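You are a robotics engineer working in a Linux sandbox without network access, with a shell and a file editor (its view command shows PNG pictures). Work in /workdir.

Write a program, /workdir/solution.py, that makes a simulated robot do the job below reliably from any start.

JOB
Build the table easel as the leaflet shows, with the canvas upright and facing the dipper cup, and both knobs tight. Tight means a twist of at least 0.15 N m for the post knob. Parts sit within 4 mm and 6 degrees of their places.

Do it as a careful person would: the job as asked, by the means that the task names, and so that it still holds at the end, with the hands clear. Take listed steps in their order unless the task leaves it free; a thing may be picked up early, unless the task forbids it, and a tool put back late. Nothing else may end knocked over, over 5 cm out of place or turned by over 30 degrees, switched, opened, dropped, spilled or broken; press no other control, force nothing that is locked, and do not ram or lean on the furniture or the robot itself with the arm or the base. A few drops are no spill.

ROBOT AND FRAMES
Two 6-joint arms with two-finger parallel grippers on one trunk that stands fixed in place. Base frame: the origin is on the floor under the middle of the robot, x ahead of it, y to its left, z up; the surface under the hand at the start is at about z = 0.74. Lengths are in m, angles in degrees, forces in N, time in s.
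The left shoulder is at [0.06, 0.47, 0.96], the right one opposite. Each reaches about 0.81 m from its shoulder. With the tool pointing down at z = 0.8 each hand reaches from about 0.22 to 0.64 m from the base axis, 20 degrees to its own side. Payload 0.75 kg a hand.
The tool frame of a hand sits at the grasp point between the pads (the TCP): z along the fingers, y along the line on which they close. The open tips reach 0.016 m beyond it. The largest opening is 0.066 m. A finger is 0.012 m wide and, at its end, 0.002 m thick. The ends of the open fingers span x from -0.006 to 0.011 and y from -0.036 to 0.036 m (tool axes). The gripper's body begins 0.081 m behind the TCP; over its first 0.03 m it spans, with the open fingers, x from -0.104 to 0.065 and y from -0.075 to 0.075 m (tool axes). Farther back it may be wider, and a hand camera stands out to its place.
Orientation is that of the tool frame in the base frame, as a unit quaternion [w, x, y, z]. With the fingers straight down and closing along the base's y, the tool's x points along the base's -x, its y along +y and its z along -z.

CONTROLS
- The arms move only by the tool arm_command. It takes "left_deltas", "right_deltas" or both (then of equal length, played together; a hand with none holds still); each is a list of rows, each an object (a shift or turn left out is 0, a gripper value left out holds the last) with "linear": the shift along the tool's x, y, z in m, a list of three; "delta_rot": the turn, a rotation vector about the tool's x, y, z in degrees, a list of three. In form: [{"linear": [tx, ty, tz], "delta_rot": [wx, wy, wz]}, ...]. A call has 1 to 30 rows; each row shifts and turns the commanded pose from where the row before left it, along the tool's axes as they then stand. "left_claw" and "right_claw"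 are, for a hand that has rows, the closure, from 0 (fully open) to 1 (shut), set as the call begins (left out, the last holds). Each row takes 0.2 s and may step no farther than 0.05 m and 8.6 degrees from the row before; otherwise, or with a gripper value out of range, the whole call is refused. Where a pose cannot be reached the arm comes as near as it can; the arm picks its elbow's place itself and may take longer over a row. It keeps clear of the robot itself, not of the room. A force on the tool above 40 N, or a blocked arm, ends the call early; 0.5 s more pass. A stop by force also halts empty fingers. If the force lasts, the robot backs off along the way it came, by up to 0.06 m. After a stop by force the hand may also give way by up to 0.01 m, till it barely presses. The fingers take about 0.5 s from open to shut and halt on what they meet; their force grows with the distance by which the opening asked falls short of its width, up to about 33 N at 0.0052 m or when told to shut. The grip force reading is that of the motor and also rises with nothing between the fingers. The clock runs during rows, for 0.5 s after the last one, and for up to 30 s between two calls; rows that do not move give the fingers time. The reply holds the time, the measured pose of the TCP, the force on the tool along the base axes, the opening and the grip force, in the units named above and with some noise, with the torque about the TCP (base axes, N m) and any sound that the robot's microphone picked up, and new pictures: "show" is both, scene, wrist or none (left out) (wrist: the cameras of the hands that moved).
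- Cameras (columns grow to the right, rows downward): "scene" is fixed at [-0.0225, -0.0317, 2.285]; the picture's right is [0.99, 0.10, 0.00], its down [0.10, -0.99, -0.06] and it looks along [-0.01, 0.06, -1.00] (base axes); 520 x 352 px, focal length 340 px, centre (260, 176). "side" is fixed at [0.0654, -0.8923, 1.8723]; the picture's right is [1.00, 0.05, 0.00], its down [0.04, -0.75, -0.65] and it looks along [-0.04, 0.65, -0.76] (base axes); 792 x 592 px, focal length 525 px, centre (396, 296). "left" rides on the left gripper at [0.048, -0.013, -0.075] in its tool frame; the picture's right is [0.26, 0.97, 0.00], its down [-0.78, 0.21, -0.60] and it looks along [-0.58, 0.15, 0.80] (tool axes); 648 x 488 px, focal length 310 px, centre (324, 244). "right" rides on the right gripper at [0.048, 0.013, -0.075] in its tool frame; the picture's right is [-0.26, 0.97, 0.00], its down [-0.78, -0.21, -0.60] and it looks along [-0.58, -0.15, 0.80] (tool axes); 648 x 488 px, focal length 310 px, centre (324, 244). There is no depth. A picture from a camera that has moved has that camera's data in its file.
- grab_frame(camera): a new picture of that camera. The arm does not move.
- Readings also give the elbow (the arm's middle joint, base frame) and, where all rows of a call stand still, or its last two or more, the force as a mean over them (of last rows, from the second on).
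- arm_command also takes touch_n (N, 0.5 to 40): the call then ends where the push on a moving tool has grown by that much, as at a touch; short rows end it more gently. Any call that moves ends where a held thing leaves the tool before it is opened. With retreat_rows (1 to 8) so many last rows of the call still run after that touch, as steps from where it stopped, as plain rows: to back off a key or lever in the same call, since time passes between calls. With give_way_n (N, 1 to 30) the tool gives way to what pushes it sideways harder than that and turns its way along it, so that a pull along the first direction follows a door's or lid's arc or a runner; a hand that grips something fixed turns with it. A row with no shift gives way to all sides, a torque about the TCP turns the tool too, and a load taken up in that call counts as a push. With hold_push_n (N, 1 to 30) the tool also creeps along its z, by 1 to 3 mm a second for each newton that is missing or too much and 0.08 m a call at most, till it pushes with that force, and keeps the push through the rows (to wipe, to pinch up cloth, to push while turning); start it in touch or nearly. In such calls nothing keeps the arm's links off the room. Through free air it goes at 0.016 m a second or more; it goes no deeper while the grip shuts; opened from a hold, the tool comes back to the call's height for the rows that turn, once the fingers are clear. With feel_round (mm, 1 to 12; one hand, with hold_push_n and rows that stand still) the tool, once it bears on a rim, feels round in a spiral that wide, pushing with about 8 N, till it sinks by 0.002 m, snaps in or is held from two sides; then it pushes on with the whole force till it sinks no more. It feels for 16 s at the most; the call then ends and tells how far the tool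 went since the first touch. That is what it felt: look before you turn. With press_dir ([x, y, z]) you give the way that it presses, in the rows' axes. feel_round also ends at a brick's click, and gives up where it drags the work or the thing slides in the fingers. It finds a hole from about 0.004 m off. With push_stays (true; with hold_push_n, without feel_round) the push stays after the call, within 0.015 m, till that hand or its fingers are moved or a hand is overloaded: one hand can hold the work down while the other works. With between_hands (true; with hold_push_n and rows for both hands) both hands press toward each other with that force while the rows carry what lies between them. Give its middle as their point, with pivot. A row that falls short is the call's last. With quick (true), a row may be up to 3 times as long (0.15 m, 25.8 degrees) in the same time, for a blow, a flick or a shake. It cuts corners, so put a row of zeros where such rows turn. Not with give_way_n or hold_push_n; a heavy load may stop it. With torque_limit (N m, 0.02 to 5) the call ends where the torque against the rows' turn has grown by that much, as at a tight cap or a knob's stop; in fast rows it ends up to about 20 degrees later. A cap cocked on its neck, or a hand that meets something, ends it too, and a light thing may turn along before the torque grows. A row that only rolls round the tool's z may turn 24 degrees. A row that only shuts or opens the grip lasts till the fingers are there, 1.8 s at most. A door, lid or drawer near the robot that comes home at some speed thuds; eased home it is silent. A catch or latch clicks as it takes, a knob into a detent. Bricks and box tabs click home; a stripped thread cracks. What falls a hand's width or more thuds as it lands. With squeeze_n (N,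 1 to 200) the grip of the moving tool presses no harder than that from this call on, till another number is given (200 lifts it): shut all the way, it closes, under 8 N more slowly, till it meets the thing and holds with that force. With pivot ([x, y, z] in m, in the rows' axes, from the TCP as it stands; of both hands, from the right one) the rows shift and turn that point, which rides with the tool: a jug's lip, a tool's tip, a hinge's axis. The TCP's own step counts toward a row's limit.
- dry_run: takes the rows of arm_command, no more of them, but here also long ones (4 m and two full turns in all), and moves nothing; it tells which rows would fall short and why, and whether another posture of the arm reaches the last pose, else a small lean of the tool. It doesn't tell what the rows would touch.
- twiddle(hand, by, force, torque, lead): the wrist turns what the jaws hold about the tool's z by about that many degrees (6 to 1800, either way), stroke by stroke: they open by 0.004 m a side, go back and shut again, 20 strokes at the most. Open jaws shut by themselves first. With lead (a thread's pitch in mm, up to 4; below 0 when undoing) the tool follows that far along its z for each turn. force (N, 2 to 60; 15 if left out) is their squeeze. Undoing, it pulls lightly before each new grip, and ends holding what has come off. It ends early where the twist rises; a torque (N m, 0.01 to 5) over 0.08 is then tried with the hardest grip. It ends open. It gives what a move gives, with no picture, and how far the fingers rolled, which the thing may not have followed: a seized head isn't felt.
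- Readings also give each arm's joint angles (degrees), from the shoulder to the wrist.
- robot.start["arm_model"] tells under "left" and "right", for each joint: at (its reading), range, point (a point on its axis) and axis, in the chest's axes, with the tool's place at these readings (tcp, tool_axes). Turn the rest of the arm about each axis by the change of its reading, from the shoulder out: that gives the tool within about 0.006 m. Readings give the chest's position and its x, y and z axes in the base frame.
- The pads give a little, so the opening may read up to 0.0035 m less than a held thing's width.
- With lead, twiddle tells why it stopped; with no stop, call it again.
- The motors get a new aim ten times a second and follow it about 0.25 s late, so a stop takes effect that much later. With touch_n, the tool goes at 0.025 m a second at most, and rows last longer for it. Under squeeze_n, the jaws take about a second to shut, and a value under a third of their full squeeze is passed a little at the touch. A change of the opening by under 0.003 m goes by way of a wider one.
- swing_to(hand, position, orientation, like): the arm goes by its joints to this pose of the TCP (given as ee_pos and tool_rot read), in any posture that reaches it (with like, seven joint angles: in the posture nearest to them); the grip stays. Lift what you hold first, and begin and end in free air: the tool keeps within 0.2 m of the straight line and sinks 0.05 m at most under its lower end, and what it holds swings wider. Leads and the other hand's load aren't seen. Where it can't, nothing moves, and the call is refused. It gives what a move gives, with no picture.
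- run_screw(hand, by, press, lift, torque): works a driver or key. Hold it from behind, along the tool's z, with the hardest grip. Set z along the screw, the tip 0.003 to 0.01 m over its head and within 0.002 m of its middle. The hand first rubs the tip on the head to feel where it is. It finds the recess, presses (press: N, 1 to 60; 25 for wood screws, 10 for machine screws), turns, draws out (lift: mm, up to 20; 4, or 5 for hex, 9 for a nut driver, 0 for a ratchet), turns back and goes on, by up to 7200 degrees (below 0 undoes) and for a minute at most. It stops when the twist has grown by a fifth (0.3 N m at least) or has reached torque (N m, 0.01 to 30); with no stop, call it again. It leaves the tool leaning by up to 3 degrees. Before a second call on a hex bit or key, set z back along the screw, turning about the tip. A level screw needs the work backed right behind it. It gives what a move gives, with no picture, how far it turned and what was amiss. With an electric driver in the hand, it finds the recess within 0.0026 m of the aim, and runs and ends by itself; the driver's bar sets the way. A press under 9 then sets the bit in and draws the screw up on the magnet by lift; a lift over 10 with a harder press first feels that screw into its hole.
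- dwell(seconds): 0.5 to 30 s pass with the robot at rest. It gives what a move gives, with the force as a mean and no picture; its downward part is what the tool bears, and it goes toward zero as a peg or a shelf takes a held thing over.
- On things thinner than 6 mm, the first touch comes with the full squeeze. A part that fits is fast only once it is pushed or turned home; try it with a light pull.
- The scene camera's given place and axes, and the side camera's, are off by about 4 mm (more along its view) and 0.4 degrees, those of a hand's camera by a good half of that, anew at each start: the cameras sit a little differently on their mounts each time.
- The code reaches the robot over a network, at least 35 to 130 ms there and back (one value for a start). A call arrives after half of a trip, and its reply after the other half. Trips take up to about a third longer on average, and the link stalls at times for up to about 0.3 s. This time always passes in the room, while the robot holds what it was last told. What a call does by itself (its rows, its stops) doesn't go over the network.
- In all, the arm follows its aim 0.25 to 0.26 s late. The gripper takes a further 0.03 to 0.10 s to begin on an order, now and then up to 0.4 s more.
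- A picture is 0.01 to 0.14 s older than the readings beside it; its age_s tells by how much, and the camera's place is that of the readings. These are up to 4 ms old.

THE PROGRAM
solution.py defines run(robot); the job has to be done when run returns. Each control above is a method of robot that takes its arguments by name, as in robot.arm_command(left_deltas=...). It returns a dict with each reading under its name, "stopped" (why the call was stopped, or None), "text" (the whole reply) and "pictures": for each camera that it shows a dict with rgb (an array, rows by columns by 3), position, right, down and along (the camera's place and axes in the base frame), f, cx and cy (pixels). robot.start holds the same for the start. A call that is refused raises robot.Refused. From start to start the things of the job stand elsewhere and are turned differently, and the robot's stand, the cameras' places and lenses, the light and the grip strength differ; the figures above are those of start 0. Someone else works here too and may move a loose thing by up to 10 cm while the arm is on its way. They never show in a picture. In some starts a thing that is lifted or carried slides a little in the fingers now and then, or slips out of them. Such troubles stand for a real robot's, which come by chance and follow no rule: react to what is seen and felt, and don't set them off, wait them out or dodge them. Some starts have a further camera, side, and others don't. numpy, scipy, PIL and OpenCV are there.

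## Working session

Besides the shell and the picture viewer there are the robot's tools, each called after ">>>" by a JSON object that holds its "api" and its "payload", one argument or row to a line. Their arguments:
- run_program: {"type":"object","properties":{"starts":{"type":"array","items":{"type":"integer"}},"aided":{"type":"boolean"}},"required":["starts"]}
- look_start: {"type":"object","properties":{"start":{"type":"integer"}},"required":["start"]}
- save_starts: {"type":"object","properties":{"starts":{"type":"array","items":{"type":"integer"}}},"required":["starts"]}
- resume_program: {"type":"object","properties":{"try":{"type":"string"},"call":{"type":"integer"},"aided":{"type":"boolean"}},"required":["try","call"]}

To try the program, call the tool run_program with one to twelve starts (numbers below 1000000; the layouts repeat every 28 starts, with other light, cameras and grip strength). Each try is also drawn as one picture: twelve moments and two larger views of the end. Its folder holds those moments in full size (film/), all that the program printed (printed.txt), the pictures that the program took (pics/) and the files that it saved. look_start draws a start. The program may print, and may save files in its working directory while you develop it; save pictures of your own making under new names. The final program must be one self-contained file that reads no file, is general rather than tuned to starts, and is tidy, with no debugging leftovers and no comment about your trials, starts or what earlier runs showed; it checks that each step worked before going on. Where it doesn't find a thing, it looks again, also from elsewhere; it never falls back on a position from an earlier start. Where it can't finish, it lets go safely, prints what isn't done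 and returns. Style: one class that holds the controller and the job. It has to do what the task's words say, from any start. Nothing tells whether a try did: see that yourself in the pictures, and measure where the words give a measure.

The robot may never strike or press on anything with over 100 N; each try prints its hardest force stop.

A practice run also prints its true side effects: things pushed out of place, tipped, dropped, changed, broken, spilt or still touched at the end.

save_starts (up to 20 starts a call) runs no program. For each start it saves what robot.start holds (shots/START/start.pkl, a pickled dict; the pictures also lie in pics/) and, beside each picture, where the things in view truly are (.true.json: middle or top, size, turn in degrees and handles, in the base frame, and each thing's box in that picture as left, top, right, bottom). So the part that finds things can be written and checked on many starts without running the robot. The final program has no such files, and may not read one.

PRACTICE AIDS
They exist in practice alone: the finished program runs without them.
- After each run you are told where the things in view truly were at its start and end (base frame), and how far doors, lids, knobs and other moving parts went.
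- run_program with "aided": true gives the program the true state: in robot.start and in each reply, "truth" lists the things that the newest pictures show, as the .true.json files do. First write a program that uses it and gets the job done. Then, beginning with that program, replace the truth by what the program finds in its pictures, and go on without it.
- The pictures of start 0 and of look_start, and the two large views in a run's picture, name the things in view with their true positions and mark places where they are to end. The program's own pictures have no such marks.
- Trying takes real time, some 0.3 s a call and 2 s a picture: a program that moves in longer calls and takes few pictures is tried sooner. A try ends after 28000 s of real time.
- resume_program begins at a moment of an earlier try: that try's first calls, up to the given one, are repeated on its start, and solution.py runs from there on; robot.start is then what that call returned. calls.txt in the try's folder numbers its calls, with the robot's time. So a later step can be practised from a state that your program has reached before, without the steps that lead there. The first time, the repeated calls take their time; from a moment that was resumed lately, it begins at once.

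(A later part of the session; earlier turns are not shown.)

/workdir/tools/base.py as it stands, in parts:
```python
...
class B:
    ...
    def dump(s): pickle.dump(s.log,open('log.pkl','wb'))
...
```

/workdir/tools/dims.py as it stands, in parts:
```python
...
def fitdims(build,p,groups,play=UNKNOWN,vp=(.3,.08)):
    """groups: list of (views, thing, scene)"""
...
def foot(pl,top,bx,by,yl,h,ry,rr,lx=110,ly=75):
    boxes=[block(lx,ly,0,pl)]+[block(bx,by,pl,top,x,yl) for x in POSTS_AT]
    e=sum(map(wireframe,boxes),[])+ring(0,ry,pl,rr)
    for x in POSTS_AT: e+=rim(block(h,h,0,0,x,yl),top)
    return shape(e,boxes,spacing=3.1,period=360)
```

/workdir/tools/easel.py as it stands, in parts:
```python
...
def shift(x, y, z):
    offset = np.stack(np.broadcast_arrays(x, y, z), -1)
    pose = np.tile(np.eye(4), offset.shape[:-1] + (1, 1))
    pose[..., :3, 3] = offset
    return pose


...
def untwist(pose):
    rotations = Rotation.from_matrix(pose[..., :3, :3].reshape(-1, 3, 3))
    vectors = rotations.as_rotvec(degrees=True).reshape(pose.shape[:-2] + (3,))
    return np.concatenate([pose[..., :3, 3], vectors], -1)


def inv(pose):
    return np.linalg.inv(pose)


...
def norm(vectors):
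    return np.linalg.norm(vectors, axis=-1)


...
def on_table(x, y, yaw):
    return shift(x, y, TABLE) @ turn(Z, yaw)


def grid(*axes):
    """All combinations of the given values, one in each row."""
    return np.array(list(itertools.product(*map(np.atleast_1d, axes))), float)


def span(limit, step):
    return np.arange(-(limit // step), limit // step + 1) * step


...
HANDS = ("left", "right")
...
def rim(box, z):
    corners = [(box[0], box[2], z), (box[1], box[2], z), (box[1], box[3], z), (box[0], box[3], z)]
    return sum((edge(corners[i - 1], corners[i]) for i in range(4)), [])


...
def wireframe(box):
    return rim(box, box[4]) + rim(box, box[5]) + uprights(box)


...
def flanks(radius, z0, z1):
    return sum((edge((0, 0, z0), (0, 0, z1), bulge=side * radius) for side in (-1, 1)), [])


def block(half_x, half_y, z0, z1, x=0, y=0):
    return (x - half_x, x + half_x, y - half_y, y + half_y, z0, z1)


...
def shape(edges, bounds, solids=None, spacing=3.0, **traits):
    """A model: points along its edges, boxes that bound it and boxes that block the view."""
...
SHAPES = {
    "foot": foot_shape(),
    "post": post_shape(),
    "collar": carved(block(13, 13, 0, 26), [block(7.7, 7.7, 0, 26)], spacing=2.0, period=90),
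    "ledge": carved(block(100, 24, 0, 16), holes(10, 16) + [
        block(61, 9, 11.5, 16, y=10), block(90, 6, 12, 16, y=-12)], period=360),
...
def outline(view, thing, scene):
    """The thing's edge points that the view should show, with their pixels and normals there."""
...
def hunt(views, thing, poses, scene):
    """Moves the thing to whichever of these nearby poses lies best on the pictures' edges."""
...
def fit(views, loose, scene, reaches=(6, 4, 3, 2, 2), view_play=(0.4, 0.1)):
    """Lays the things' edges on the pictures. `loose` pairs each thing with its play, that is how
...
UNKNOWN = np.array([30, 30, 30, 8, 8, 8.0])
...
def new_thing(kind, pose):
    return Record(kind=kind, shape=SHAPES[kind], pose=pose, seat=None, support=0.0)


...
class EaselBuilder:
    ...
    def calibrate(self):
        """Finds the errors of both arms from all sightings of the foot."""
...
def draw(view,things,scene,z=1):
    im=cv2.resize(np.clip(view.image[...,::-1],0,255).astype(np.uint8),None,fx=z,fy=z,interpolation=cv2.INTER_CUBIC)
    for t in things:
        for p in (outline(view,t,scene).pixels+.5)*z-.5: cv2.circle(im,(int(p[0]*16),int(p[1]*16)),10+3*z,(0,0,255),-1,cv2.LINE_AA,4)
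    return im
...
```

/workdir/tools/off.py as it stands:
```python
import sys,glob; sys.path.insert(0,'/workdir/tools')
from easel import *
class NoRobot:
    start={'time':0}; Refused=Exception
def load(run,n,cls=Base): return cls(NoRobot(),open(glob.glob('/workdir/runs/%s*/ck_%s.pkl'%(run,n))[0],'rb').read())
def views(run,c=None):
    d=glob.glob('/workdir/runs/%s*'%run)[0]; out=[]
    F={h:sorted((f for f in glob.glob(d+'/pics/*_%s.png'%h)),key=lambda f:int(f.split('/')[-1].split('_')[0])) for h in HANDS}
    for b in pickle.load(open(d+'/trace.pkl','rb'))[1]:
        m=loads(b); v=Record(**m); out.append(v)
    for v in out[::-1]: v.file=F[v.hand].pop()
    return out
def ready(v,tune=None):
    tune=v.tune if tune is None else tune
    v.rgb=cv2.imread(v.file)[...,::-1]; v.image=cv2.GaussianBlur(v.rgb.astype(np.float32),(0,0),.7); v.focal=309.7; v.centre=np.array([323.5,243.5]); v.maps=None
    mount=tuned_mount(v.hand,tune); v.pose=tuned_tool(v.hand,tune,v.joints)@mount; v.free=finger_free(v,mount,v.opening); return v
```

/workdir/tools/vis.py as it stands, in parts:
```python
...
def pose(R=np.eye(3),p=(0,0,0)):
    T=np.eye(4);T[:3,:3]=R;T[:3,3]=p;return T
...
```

```bash
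cd /workdir && cat > st <<'E'
#!/usr/bin/env python3
import cv2,numpy as np,glob,sys,os
d=glob.glob('/workdir/runs/%s*'%sys.argv[1])[0]
if len(sys.argv)==2: print(sorted(os.path.basename(f)[4:-4] for f in glob.glob(d+'/dbg_*'))); sys.exit()
ims=[cv2.imread(glob.glob(d+'/dbg_*%s.jpg'%n.zfill(3))[0]) for n in sys.argv[2:]]
T=[im[:,i:i+648] for im in ims for i in range(0,im.shape[1],648)]
if len(T)%2: T.append(0*T[0])
cv2.imwrite('/workdir/view/a.png',np.vstack([np.hstack(T[i:i+2]) for i in range(0,len(T),2)]))
E
chmod +x st; ./st 023 194 197 209
```

```text
(no output)
```

View /workdir/view/a.png

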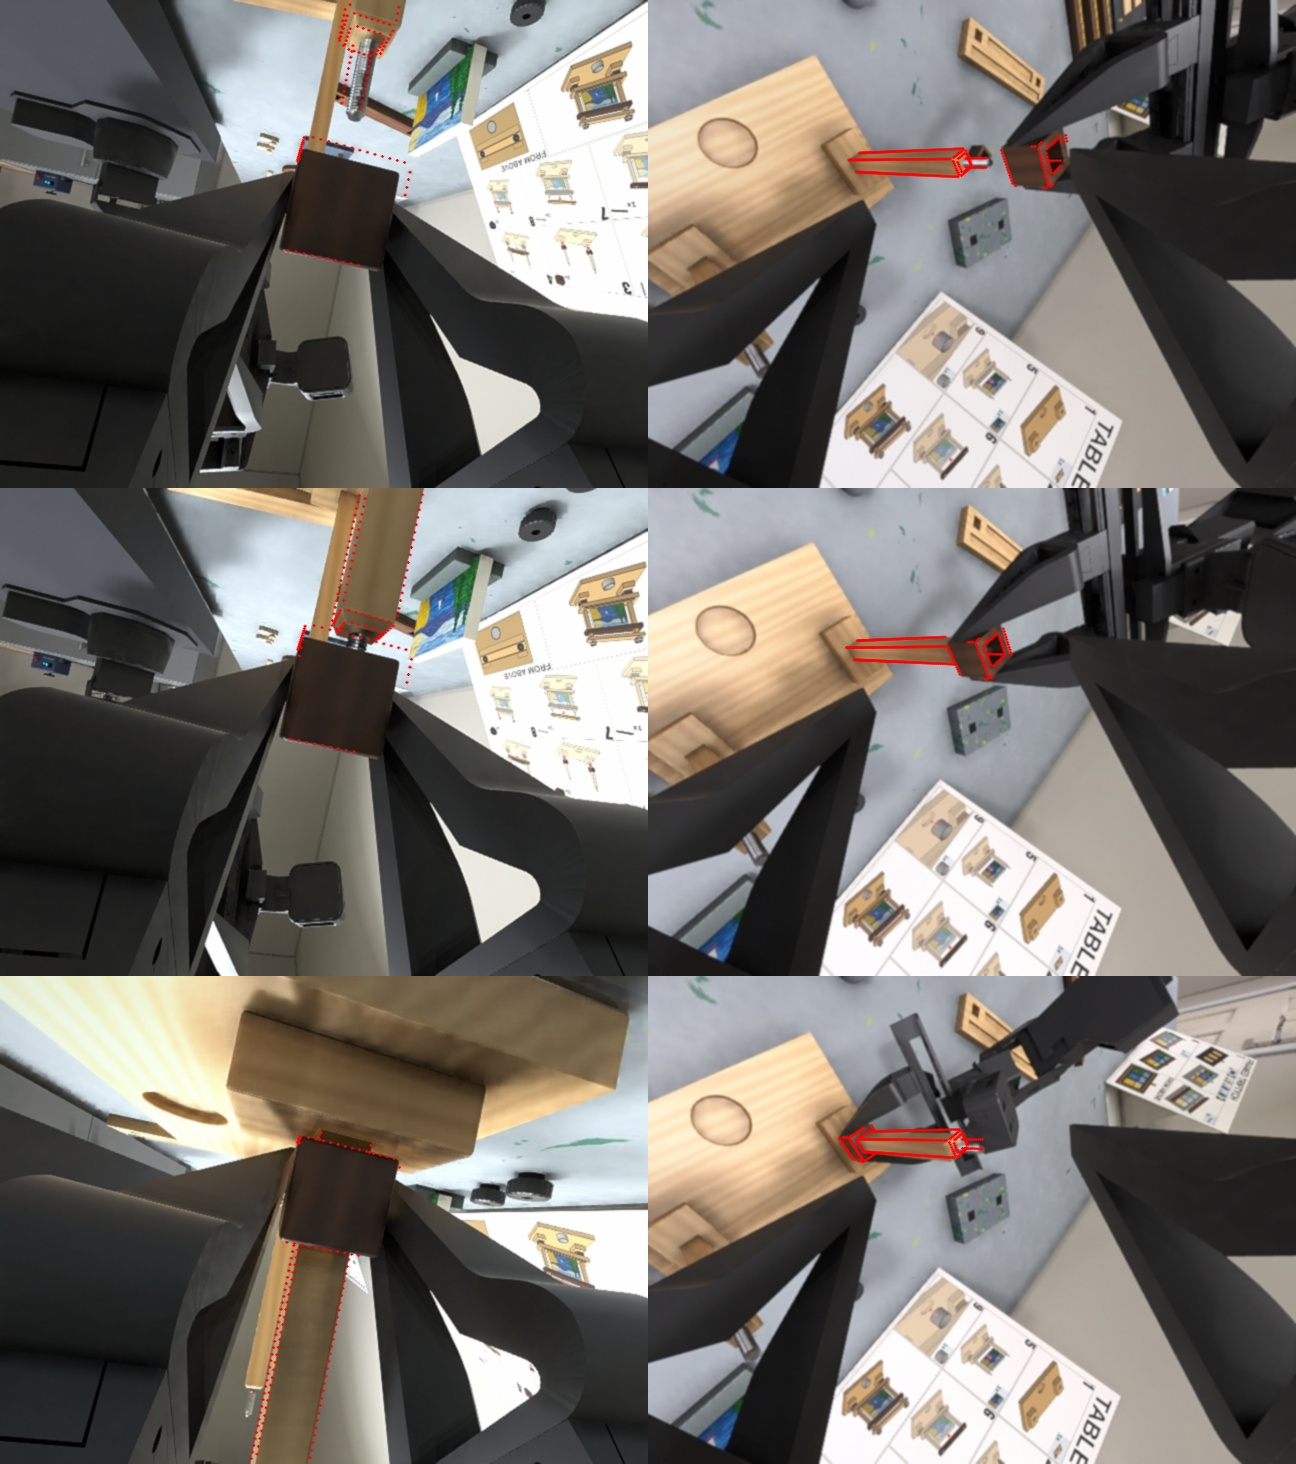

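```bash
cd /workdir && cat > /tmp/c1.py <<'E'
from off import *
c=load('013',72); V=views('013'); print(len(V))
c.sightings=[]
for t in c.things: t.shape=SHAPES[t.kind]
for v in V:
    ready(v,c.arms[v.hand].tune)
    f=new_thing('foot',c.foot.pose); fit([v],[(f,UNKNOWN)],[],(8,6,4,3,2,2),view_play=(.25,.07))
    c.sightings.append(Record(hand=v.hand,joints=v.joints,group=0,foot=c.foot.pose,seen=inv(v.pose)@f.pose,trust=np.linalg.cholesky(inv(f.doubt)).T))
print(c.calibrate()); old=load('023',212)
for h in HANDS: print(c.arms[h].tune,'\n',old.arms[h].tune)
pickle.dump({h:c.arms[h].tune for h in HANDS},open('/tmp/tune2.pkl','wb'))
print(untwist(c.foot.pose))
for r in('021','022','023'):
  for v in views(r):
    ready(v,c.arms[v.hand].tune)
    things=[new_thing(k,p) for k,p in v.things]; f=[t for t in things if t.kind=='foot'][0]
    tr=[t for t in v.truth or [] if t['name']=='easel foot']
    f.pose=on_table(347.3,4.,-89.4)
    fit([v],[(f,np.array([4,4,3,.6,.6,1]))],things,(12,8,6,4,3,2,2),view_play=(.25,.07))
    if f.shown>15: print(r,v.n,v.hand,v.joints.round(),'%.2f %.0f'%(f.support,f.shown),f.pose[:3,3],untwist(inv(on_table(0,0,-90))@f.pose)[3:],'sd',np.sqrt(np.diag(f.doubt))[:3],tr and tr[0]['centre'])
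E
./py /tmp/c1.py
```

```text
16
[1.22 0.86 2.21 1.52 1.44 1.35 1.09 1.39 1.06 1.4  1.78 0.88 1.96 1.39 0.89 1.42]
[ 0.17 -0.39 -0.36 -0.29 -1.26 -0.72 -1.2  -2.2   0.83 -0.04 -0.02  0.02 -0.28  2.04  1.4   0.15  0.55 -0.04] 
 [ 0.06 -0.4  -0.39 -0.31 -1.27 -0.76 -0.94 -1.99  0.23 -0.02 -0.06 -0.02 -0.26  1.24  4.76  0.34  0.85 -0.01]
[-0.47 -0.15 -0.14  2.98 -2.28 -0.55  1.63  0.03  1.09  0.01  0.04 -0.01  0.28 -2.03  3.31 -0.03  0.19 -0.1 ] 
 [-0.51  0.21 -0.34  3.05 -2.28 -0.72  1.76  0.4   0.37  0.06 -0.03 -0.06  0.22 -1.25  6.75 -0.19  0.07 -0.11]
[ 373.63   49.33  740.     -0.     -0.   -102.81]
021 116 right [ 76.  15. 121. -62.  41.  92.] 0.73 193 [347.19   4.61 741.96] [0.21 0.2  0.83] sd [0.39 0.47 0.43] [0.341, 0.002, 0.759]
021 118 left [ 50.  45.  88. -72. -35.  50.] 0.28 23 [347.18   5.18 739.93] [-0.01 -0.01  0.59] sd [1.55 1.27 1.06] [0.341, 0.002, 0.759]
021 118 right [ 76.  15. 121. -62.  41.  93.] 0.74 185 [347.1   4.3 742.1] [0.18 0.12 0.85] sd [0.39 0.47 0.44] [0.341, 0.002, 0.759]
021 132 left [ 50.  49.  87. -67. -36.  45.] 0.35 53 [346.33   5.63 740.63] [-0.02  0.36  0.75] sd [0.63 1.   0.54] [0.341, 0.002, 0.759]
021 132 right [ 76.  15. 121. -62.  41.  92.] 0.78 178 [347.05   4.34 741.38] [0.08 0.1  0.98] sd [0.39 0.46 0.42] [0.341, 0.002, 0.759]
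021 136 left [ 45.  40. 100. -67. -41.  40.] 0.46 58 [347.18   5.12 739.55] [-0.02 -0.11  0.45] sd [0.87 0.88 0.59] [0.342, 0.002, 0.759]
021 136 right [ 76.  16. 121. -62.  41.  92.] 0.81 178 [347.62   3.75 741.42] [ 0.13 -0.03  0.71] sd [0.39 0.47 0.44] [0.342, 0.002, 0.759]
022 155 left [ 33.  27. 118. -75. -49.  37.] 0.78 52 [347.17   3.2  739.28] [0.14 0.05 0.74] sd [1.31 0.67 0.8 ] [0.341, 0.002, 0.759]
022 155 right [ 65.  30.  85. -13.  44. -16.] 0.84 124 [345.52   4.57 739.19] [0.08 0.44 0.79] sd [0.44 0.41 0.55] [0.341, 0.002, 0.759]
022 158 left [ 34.  30. 118. -70. -48.  34.] 0.70 62 [347.23   2.72 739.11] [ 0.08 -0.07  0.48] sd [1.08 0.47 0.58] [0.341, 0.002, 0.759]
022 158 right [ 65.  30.  85. -13.  44. -16.] 0.85 115 [345.72   4.45 739.38] [0.08 0.47 0.87] sd [0.45 0.41 0.55] [0.341, 0.002, 0.759]
022 166 left [ 34.  36. 117. -67. -50.  28.] 0.61 132 [346.74   4.71 739.9 ] [0.33 0.2  0.73] sd [0.32 0.36 0.33] [0.341, 0.002, 0.759]
022 166 right [ 65.  30.  86. -13.  44. -16.] 0.86 112 [345.73   4.41 739.43] [0.19 0.37 0.68] sd [0.45 0.4  0.56] [0.341, 0.002, 0.759]
022 169 left [ 27.  29. 125. -74. -53.  29.] 0.54 137 [346.78   4.03 739.87] [0.25 0.03 0.87] sd [0.46 0.41 0.39] [0.341, 0.002, 0.759]
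022 169 right [ 65.  30.  86. -14.  44. -16.] 0.81 114 [345.94   4.38 739.23] [0.17 0.38 0.77] sd [0.45 0.4  0.55] [0.341, 0.002, 0.759]
022 181 left [   1.   31.  127.   96.   50. -151.] 0.72 104 [346.67   5.51 740.95] [ 0.15 -0.42  0.68] sd [1.4  0.71 0.59] [0.341, 0.002, 0.759]
023 180 left [  14.   49.   80.   38.   92. -143.] 0.84 83 [347.66   9.81 741.58] [-0.12 -0.08  0.45] sd [1.81 0.72 0.6 ] [0.342, 0.002, 0.759]
023 194 right [50. 13. 92. 42. 45. 31.] 0.89 162 [344.4    4.34 740.62] [-0.04 -0.03  0.71] sd [0.52 0.52 0.58] [0.342, 0.002, 0.759]
023 197 right [50. 13. 92. 43. 45. 31.] 0.89 163 [344.14   4.5  740.57] [-0.08  0.08  0.73] sd [0.52 0.52 0.6 ] [0.342, 0.002, 0.759]
023 209 left [  37.   35.  113.  100.   40. -139.] 0.54 116 [347.56   2.62 740.07] [0.15 0.41 0.46] sd [0.33 0.45 0.37] [0.342, 0.0, 0.759]
023 209 right [50. 13. 92. 43. 45. 31.] 0.87 137 [345.41   2.33 740.38] [0.05 0.09 0.43] sd [0.53 0.52 0.64] [0.342, 0.0, 0.759]
023 212 left [  31.   26.  120.   94.   44. -137.] 0.61 155 [347.31   1.63 739.97] [ 0.05 -0.01  0.42] sd [0.39 0.4  0.38] [0.342, 0.0, 0.759]
023 212 right [50. 13. 92. 43. 45. 31.] 0.88 145 [345.62   2.17 740.36] [-0.    0.07  0.31] sd [0.53 0.52 0.65] [0.342, 0.0, 0.759]
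```

```bash
cd /workdir && cat > /tmp/c2.py <<'E'
from off import *
V={(v.n,v.hand):v for v in views('023')}
a=cv2.imread(V[194,'left'].file)[0:160,280:440]; b=cv2.imread(V[194,'right'].file)[110:210,270:430]; c=cv2.imread(V[197,'left'].file)[60:220,280:440]
d=cv2.imread(V[180,'left'].file)
z=lambda i,k:cv2.resize(i,None,fx=k,fy=k,interpolation=cv2.INTER_CUBIC)
cv2.imwrite('view/a.png',np.vstack([np.hstack([z(a,4),z(c,4)]),np.hstack([z(b,4),d[:400,:640]])]))
E
./py /tmp/c2.py
```

```text
(no output)
```

View /workdir/view/a.png

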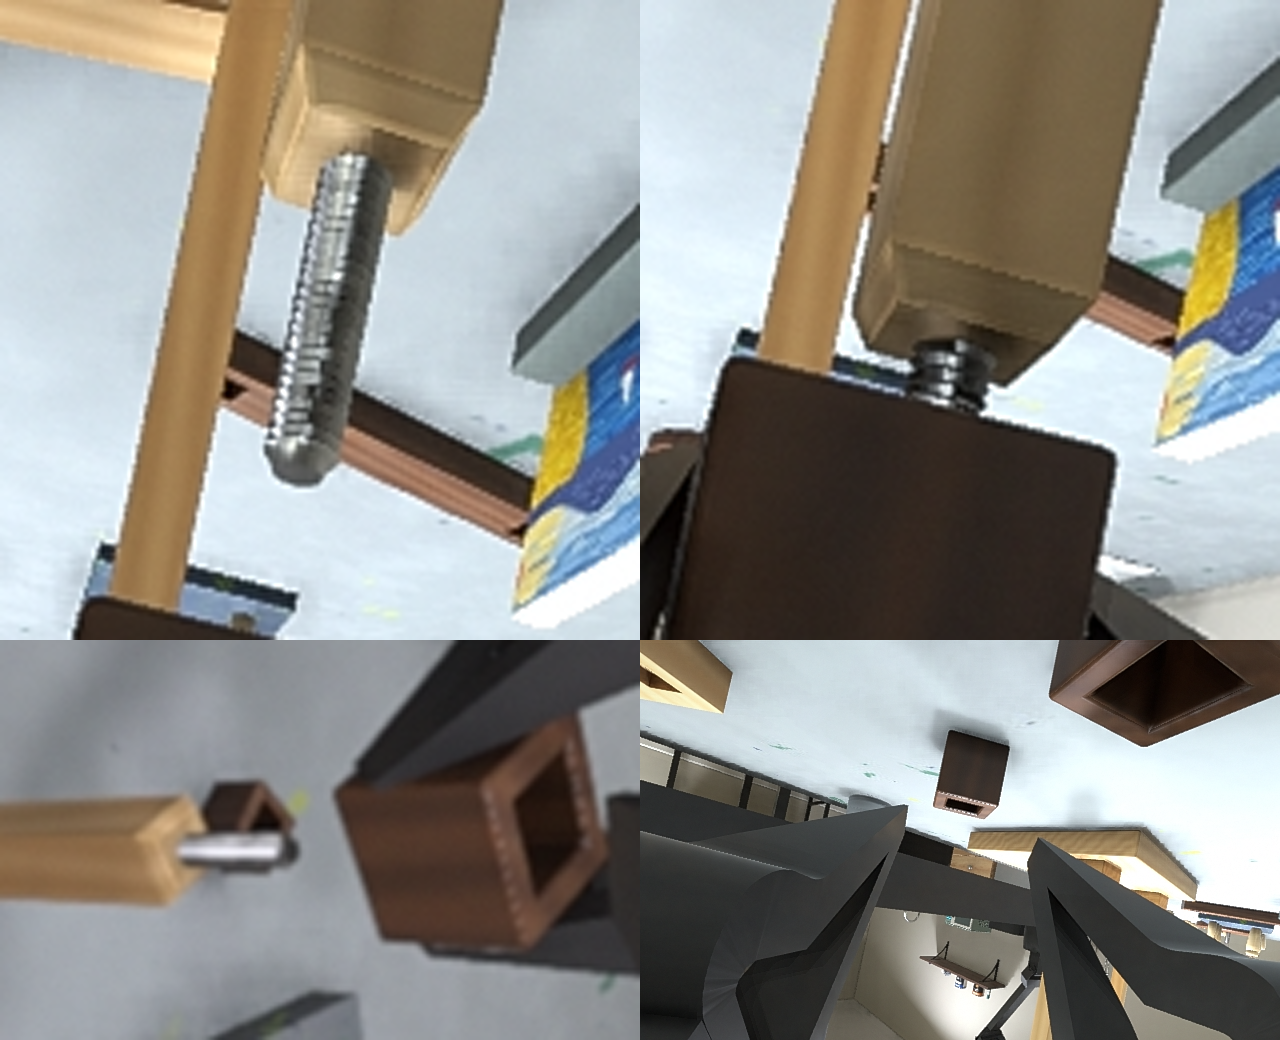

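```bash
cd /workdir && cat > /tmp/c3.py <<'E'
from dims import *
tune=pickle.load(open('/tmp/tune2.pkl','rb'))
def post(L,tt,ht,tb,hb,h,r,S):
    shaft=block(h,h,tb,L-tt); top=block(ht,ht,L-tt,L); bot=block(hb,hb,0,tb)
    e=wireframe(shaft)+rim(top,L)+rim(bot,0)+flanks(r,L,S)
    return shape(e,[block(7,7,0,L),block(3,3,L,210)],[shaft,top,bot],spacing=1.03,period=90)
G=[]
for r,ns in(('023',(194,197,212)),('022',(155,158,169,142,143,144,145,146,147,148)),('021',(116,118,136))):
  for v in views(r):
    if v.n not in ns: continue
    ready(v,tune[v.hand]); T=[new_thing(k,p) for k,p in v.things]
    for t in T:
        if t.kind!='post': continue
        if r=='021' and v.n==136 and t.pose[0,3]<400: t.pose=on_table(347.3,4,-89.4)@shift(80,22,10)
        t.shape=post(186,4,5.4,2,5.2,7,2.5,207)
        o=outline(v,t,T)
        if len(o.points)<60 or norm(t.pose[:3,3]+(0,0,150)-v.pose[:3,3])>260: continue
        g=grid(span(6,.5),span(6,.5),0); hunt([v],t,v.pose@shift(*g.T)@inv(v.pose)@t.pose,T)
        fit([v],[(t,np.array([3,3,3,.7,.7,1.5]))],T,(4,3,2,2)); print(r,v.n,v.hand,t.pose[:3,3],'%.2f'%t.support,o.points[:,2].min(),o.points[:,2].max())
        if t.support>.5: G.append(([v],t,T))
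p=fitdims(post,dict(L=186,tt=4,ht=5.4,tb=2,hb=5.2,h=7,r=2.5,S=207),G,np.array([1,1,1,.4,.4,1]))
ims=[draw(g[0][0],[g[1]],g[2]) for g in G if outline(g[0][0],g[1],g[2]).points[:,2].max()>190][:6]
cv2.imwrite('view/a.png',np.vstack([np.hstack(ims[i:i+2]) for i in range(0,len(ims)-1,2)]))
E
./py /tmp/c3.py
```

```text
023 194 left [367.13  84.02 751.21] 0.61 171.71428571428572 206.0
023 194 right [366.5   86.04 749.65] 0.58 27.714285714285715 206.0
023 197 left [366.97  84.74 753.11] 0.65 142.9142857142857 187.0
023 197 left [369.59 -73.7  752.74] 0.90 27.714285714285715 134.68571428571428
023 197 right [365.23  85.41 749.23] 0.59 27.714285714285715 182.0
023 197 right [367.72 -74.78 749.52] 0.37 27.714285714285715 62.68571428571428
023 212 left [369.12  80.38 751.66] 0.78 53.42857142857143 186.0
023 212 right [366.61  81.99 750.39] 0.62 46.22857142857143 206.0
022 142 left [585.22 253.48 746.68] 0.78 20.514285714285716 206.0
022 155 left [365.99  86.57 804.84] 0.83 3.0285714285714285 148.05714285714285
022 155 left [370.19 -74.72 751.63] 0.93 27.714285714285715 99.71428571428571
022 155 right [364.74  86.09 804.22] 0.88 0.0 155.25714285714287
022 158 left [367.92  83.03 783.46] 0.84 4.057142857142857 144.97142857142856
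022 158 left [370.06 -75.13 750.54] 0.90 27.714285714285715 84.28571428571429
022 158 right [367.11  83.29 785.18] 0.85 2.0 174.8
022 169 left [366.51  91.55 745.97] 0.84 27.714285714285715 206.0
022 169 right [367.3  85.  750.7] 0.75 27.714285714285715 205.0
021 116 left [366.75 -72.99 799.36] 0.89 0.0 137.77142857142857
021 116 right [370.32 -72.01 799.68] 0.90 0.0 174.8
021 118 left [370.08 -76.   785.36] 0.75 0.0 134.68571428571428
021 118 right [370.68 -76.31 787.55] 0.86 0.0 186.0
021 136 left [369.71 -71.55 746.58] 0.85 28.742857142857144 206.0
021 136 right [372.04 -75.37 752.97] 0.93 28.742857142857144 206.0
{'L': '185.86(0.36)', 'tt': '3.27(0.07)', 'ht': '5.55(0.07)', 'tb': '1.65(0.12)', 'hb': '6.03(0.18)', 'h': '7.00(0.02)', 'r': '2.84(0.04)', 'S': '207.00(3.00)'} [0.73 0.61 0.67 0.89 0.59 0.8  0.67 0.83 0.82 0.95 0.88 0.84 0.89 0.85 0.87 0.76 0.9  0.83 0.86 0.85 0.95 0.93]
```

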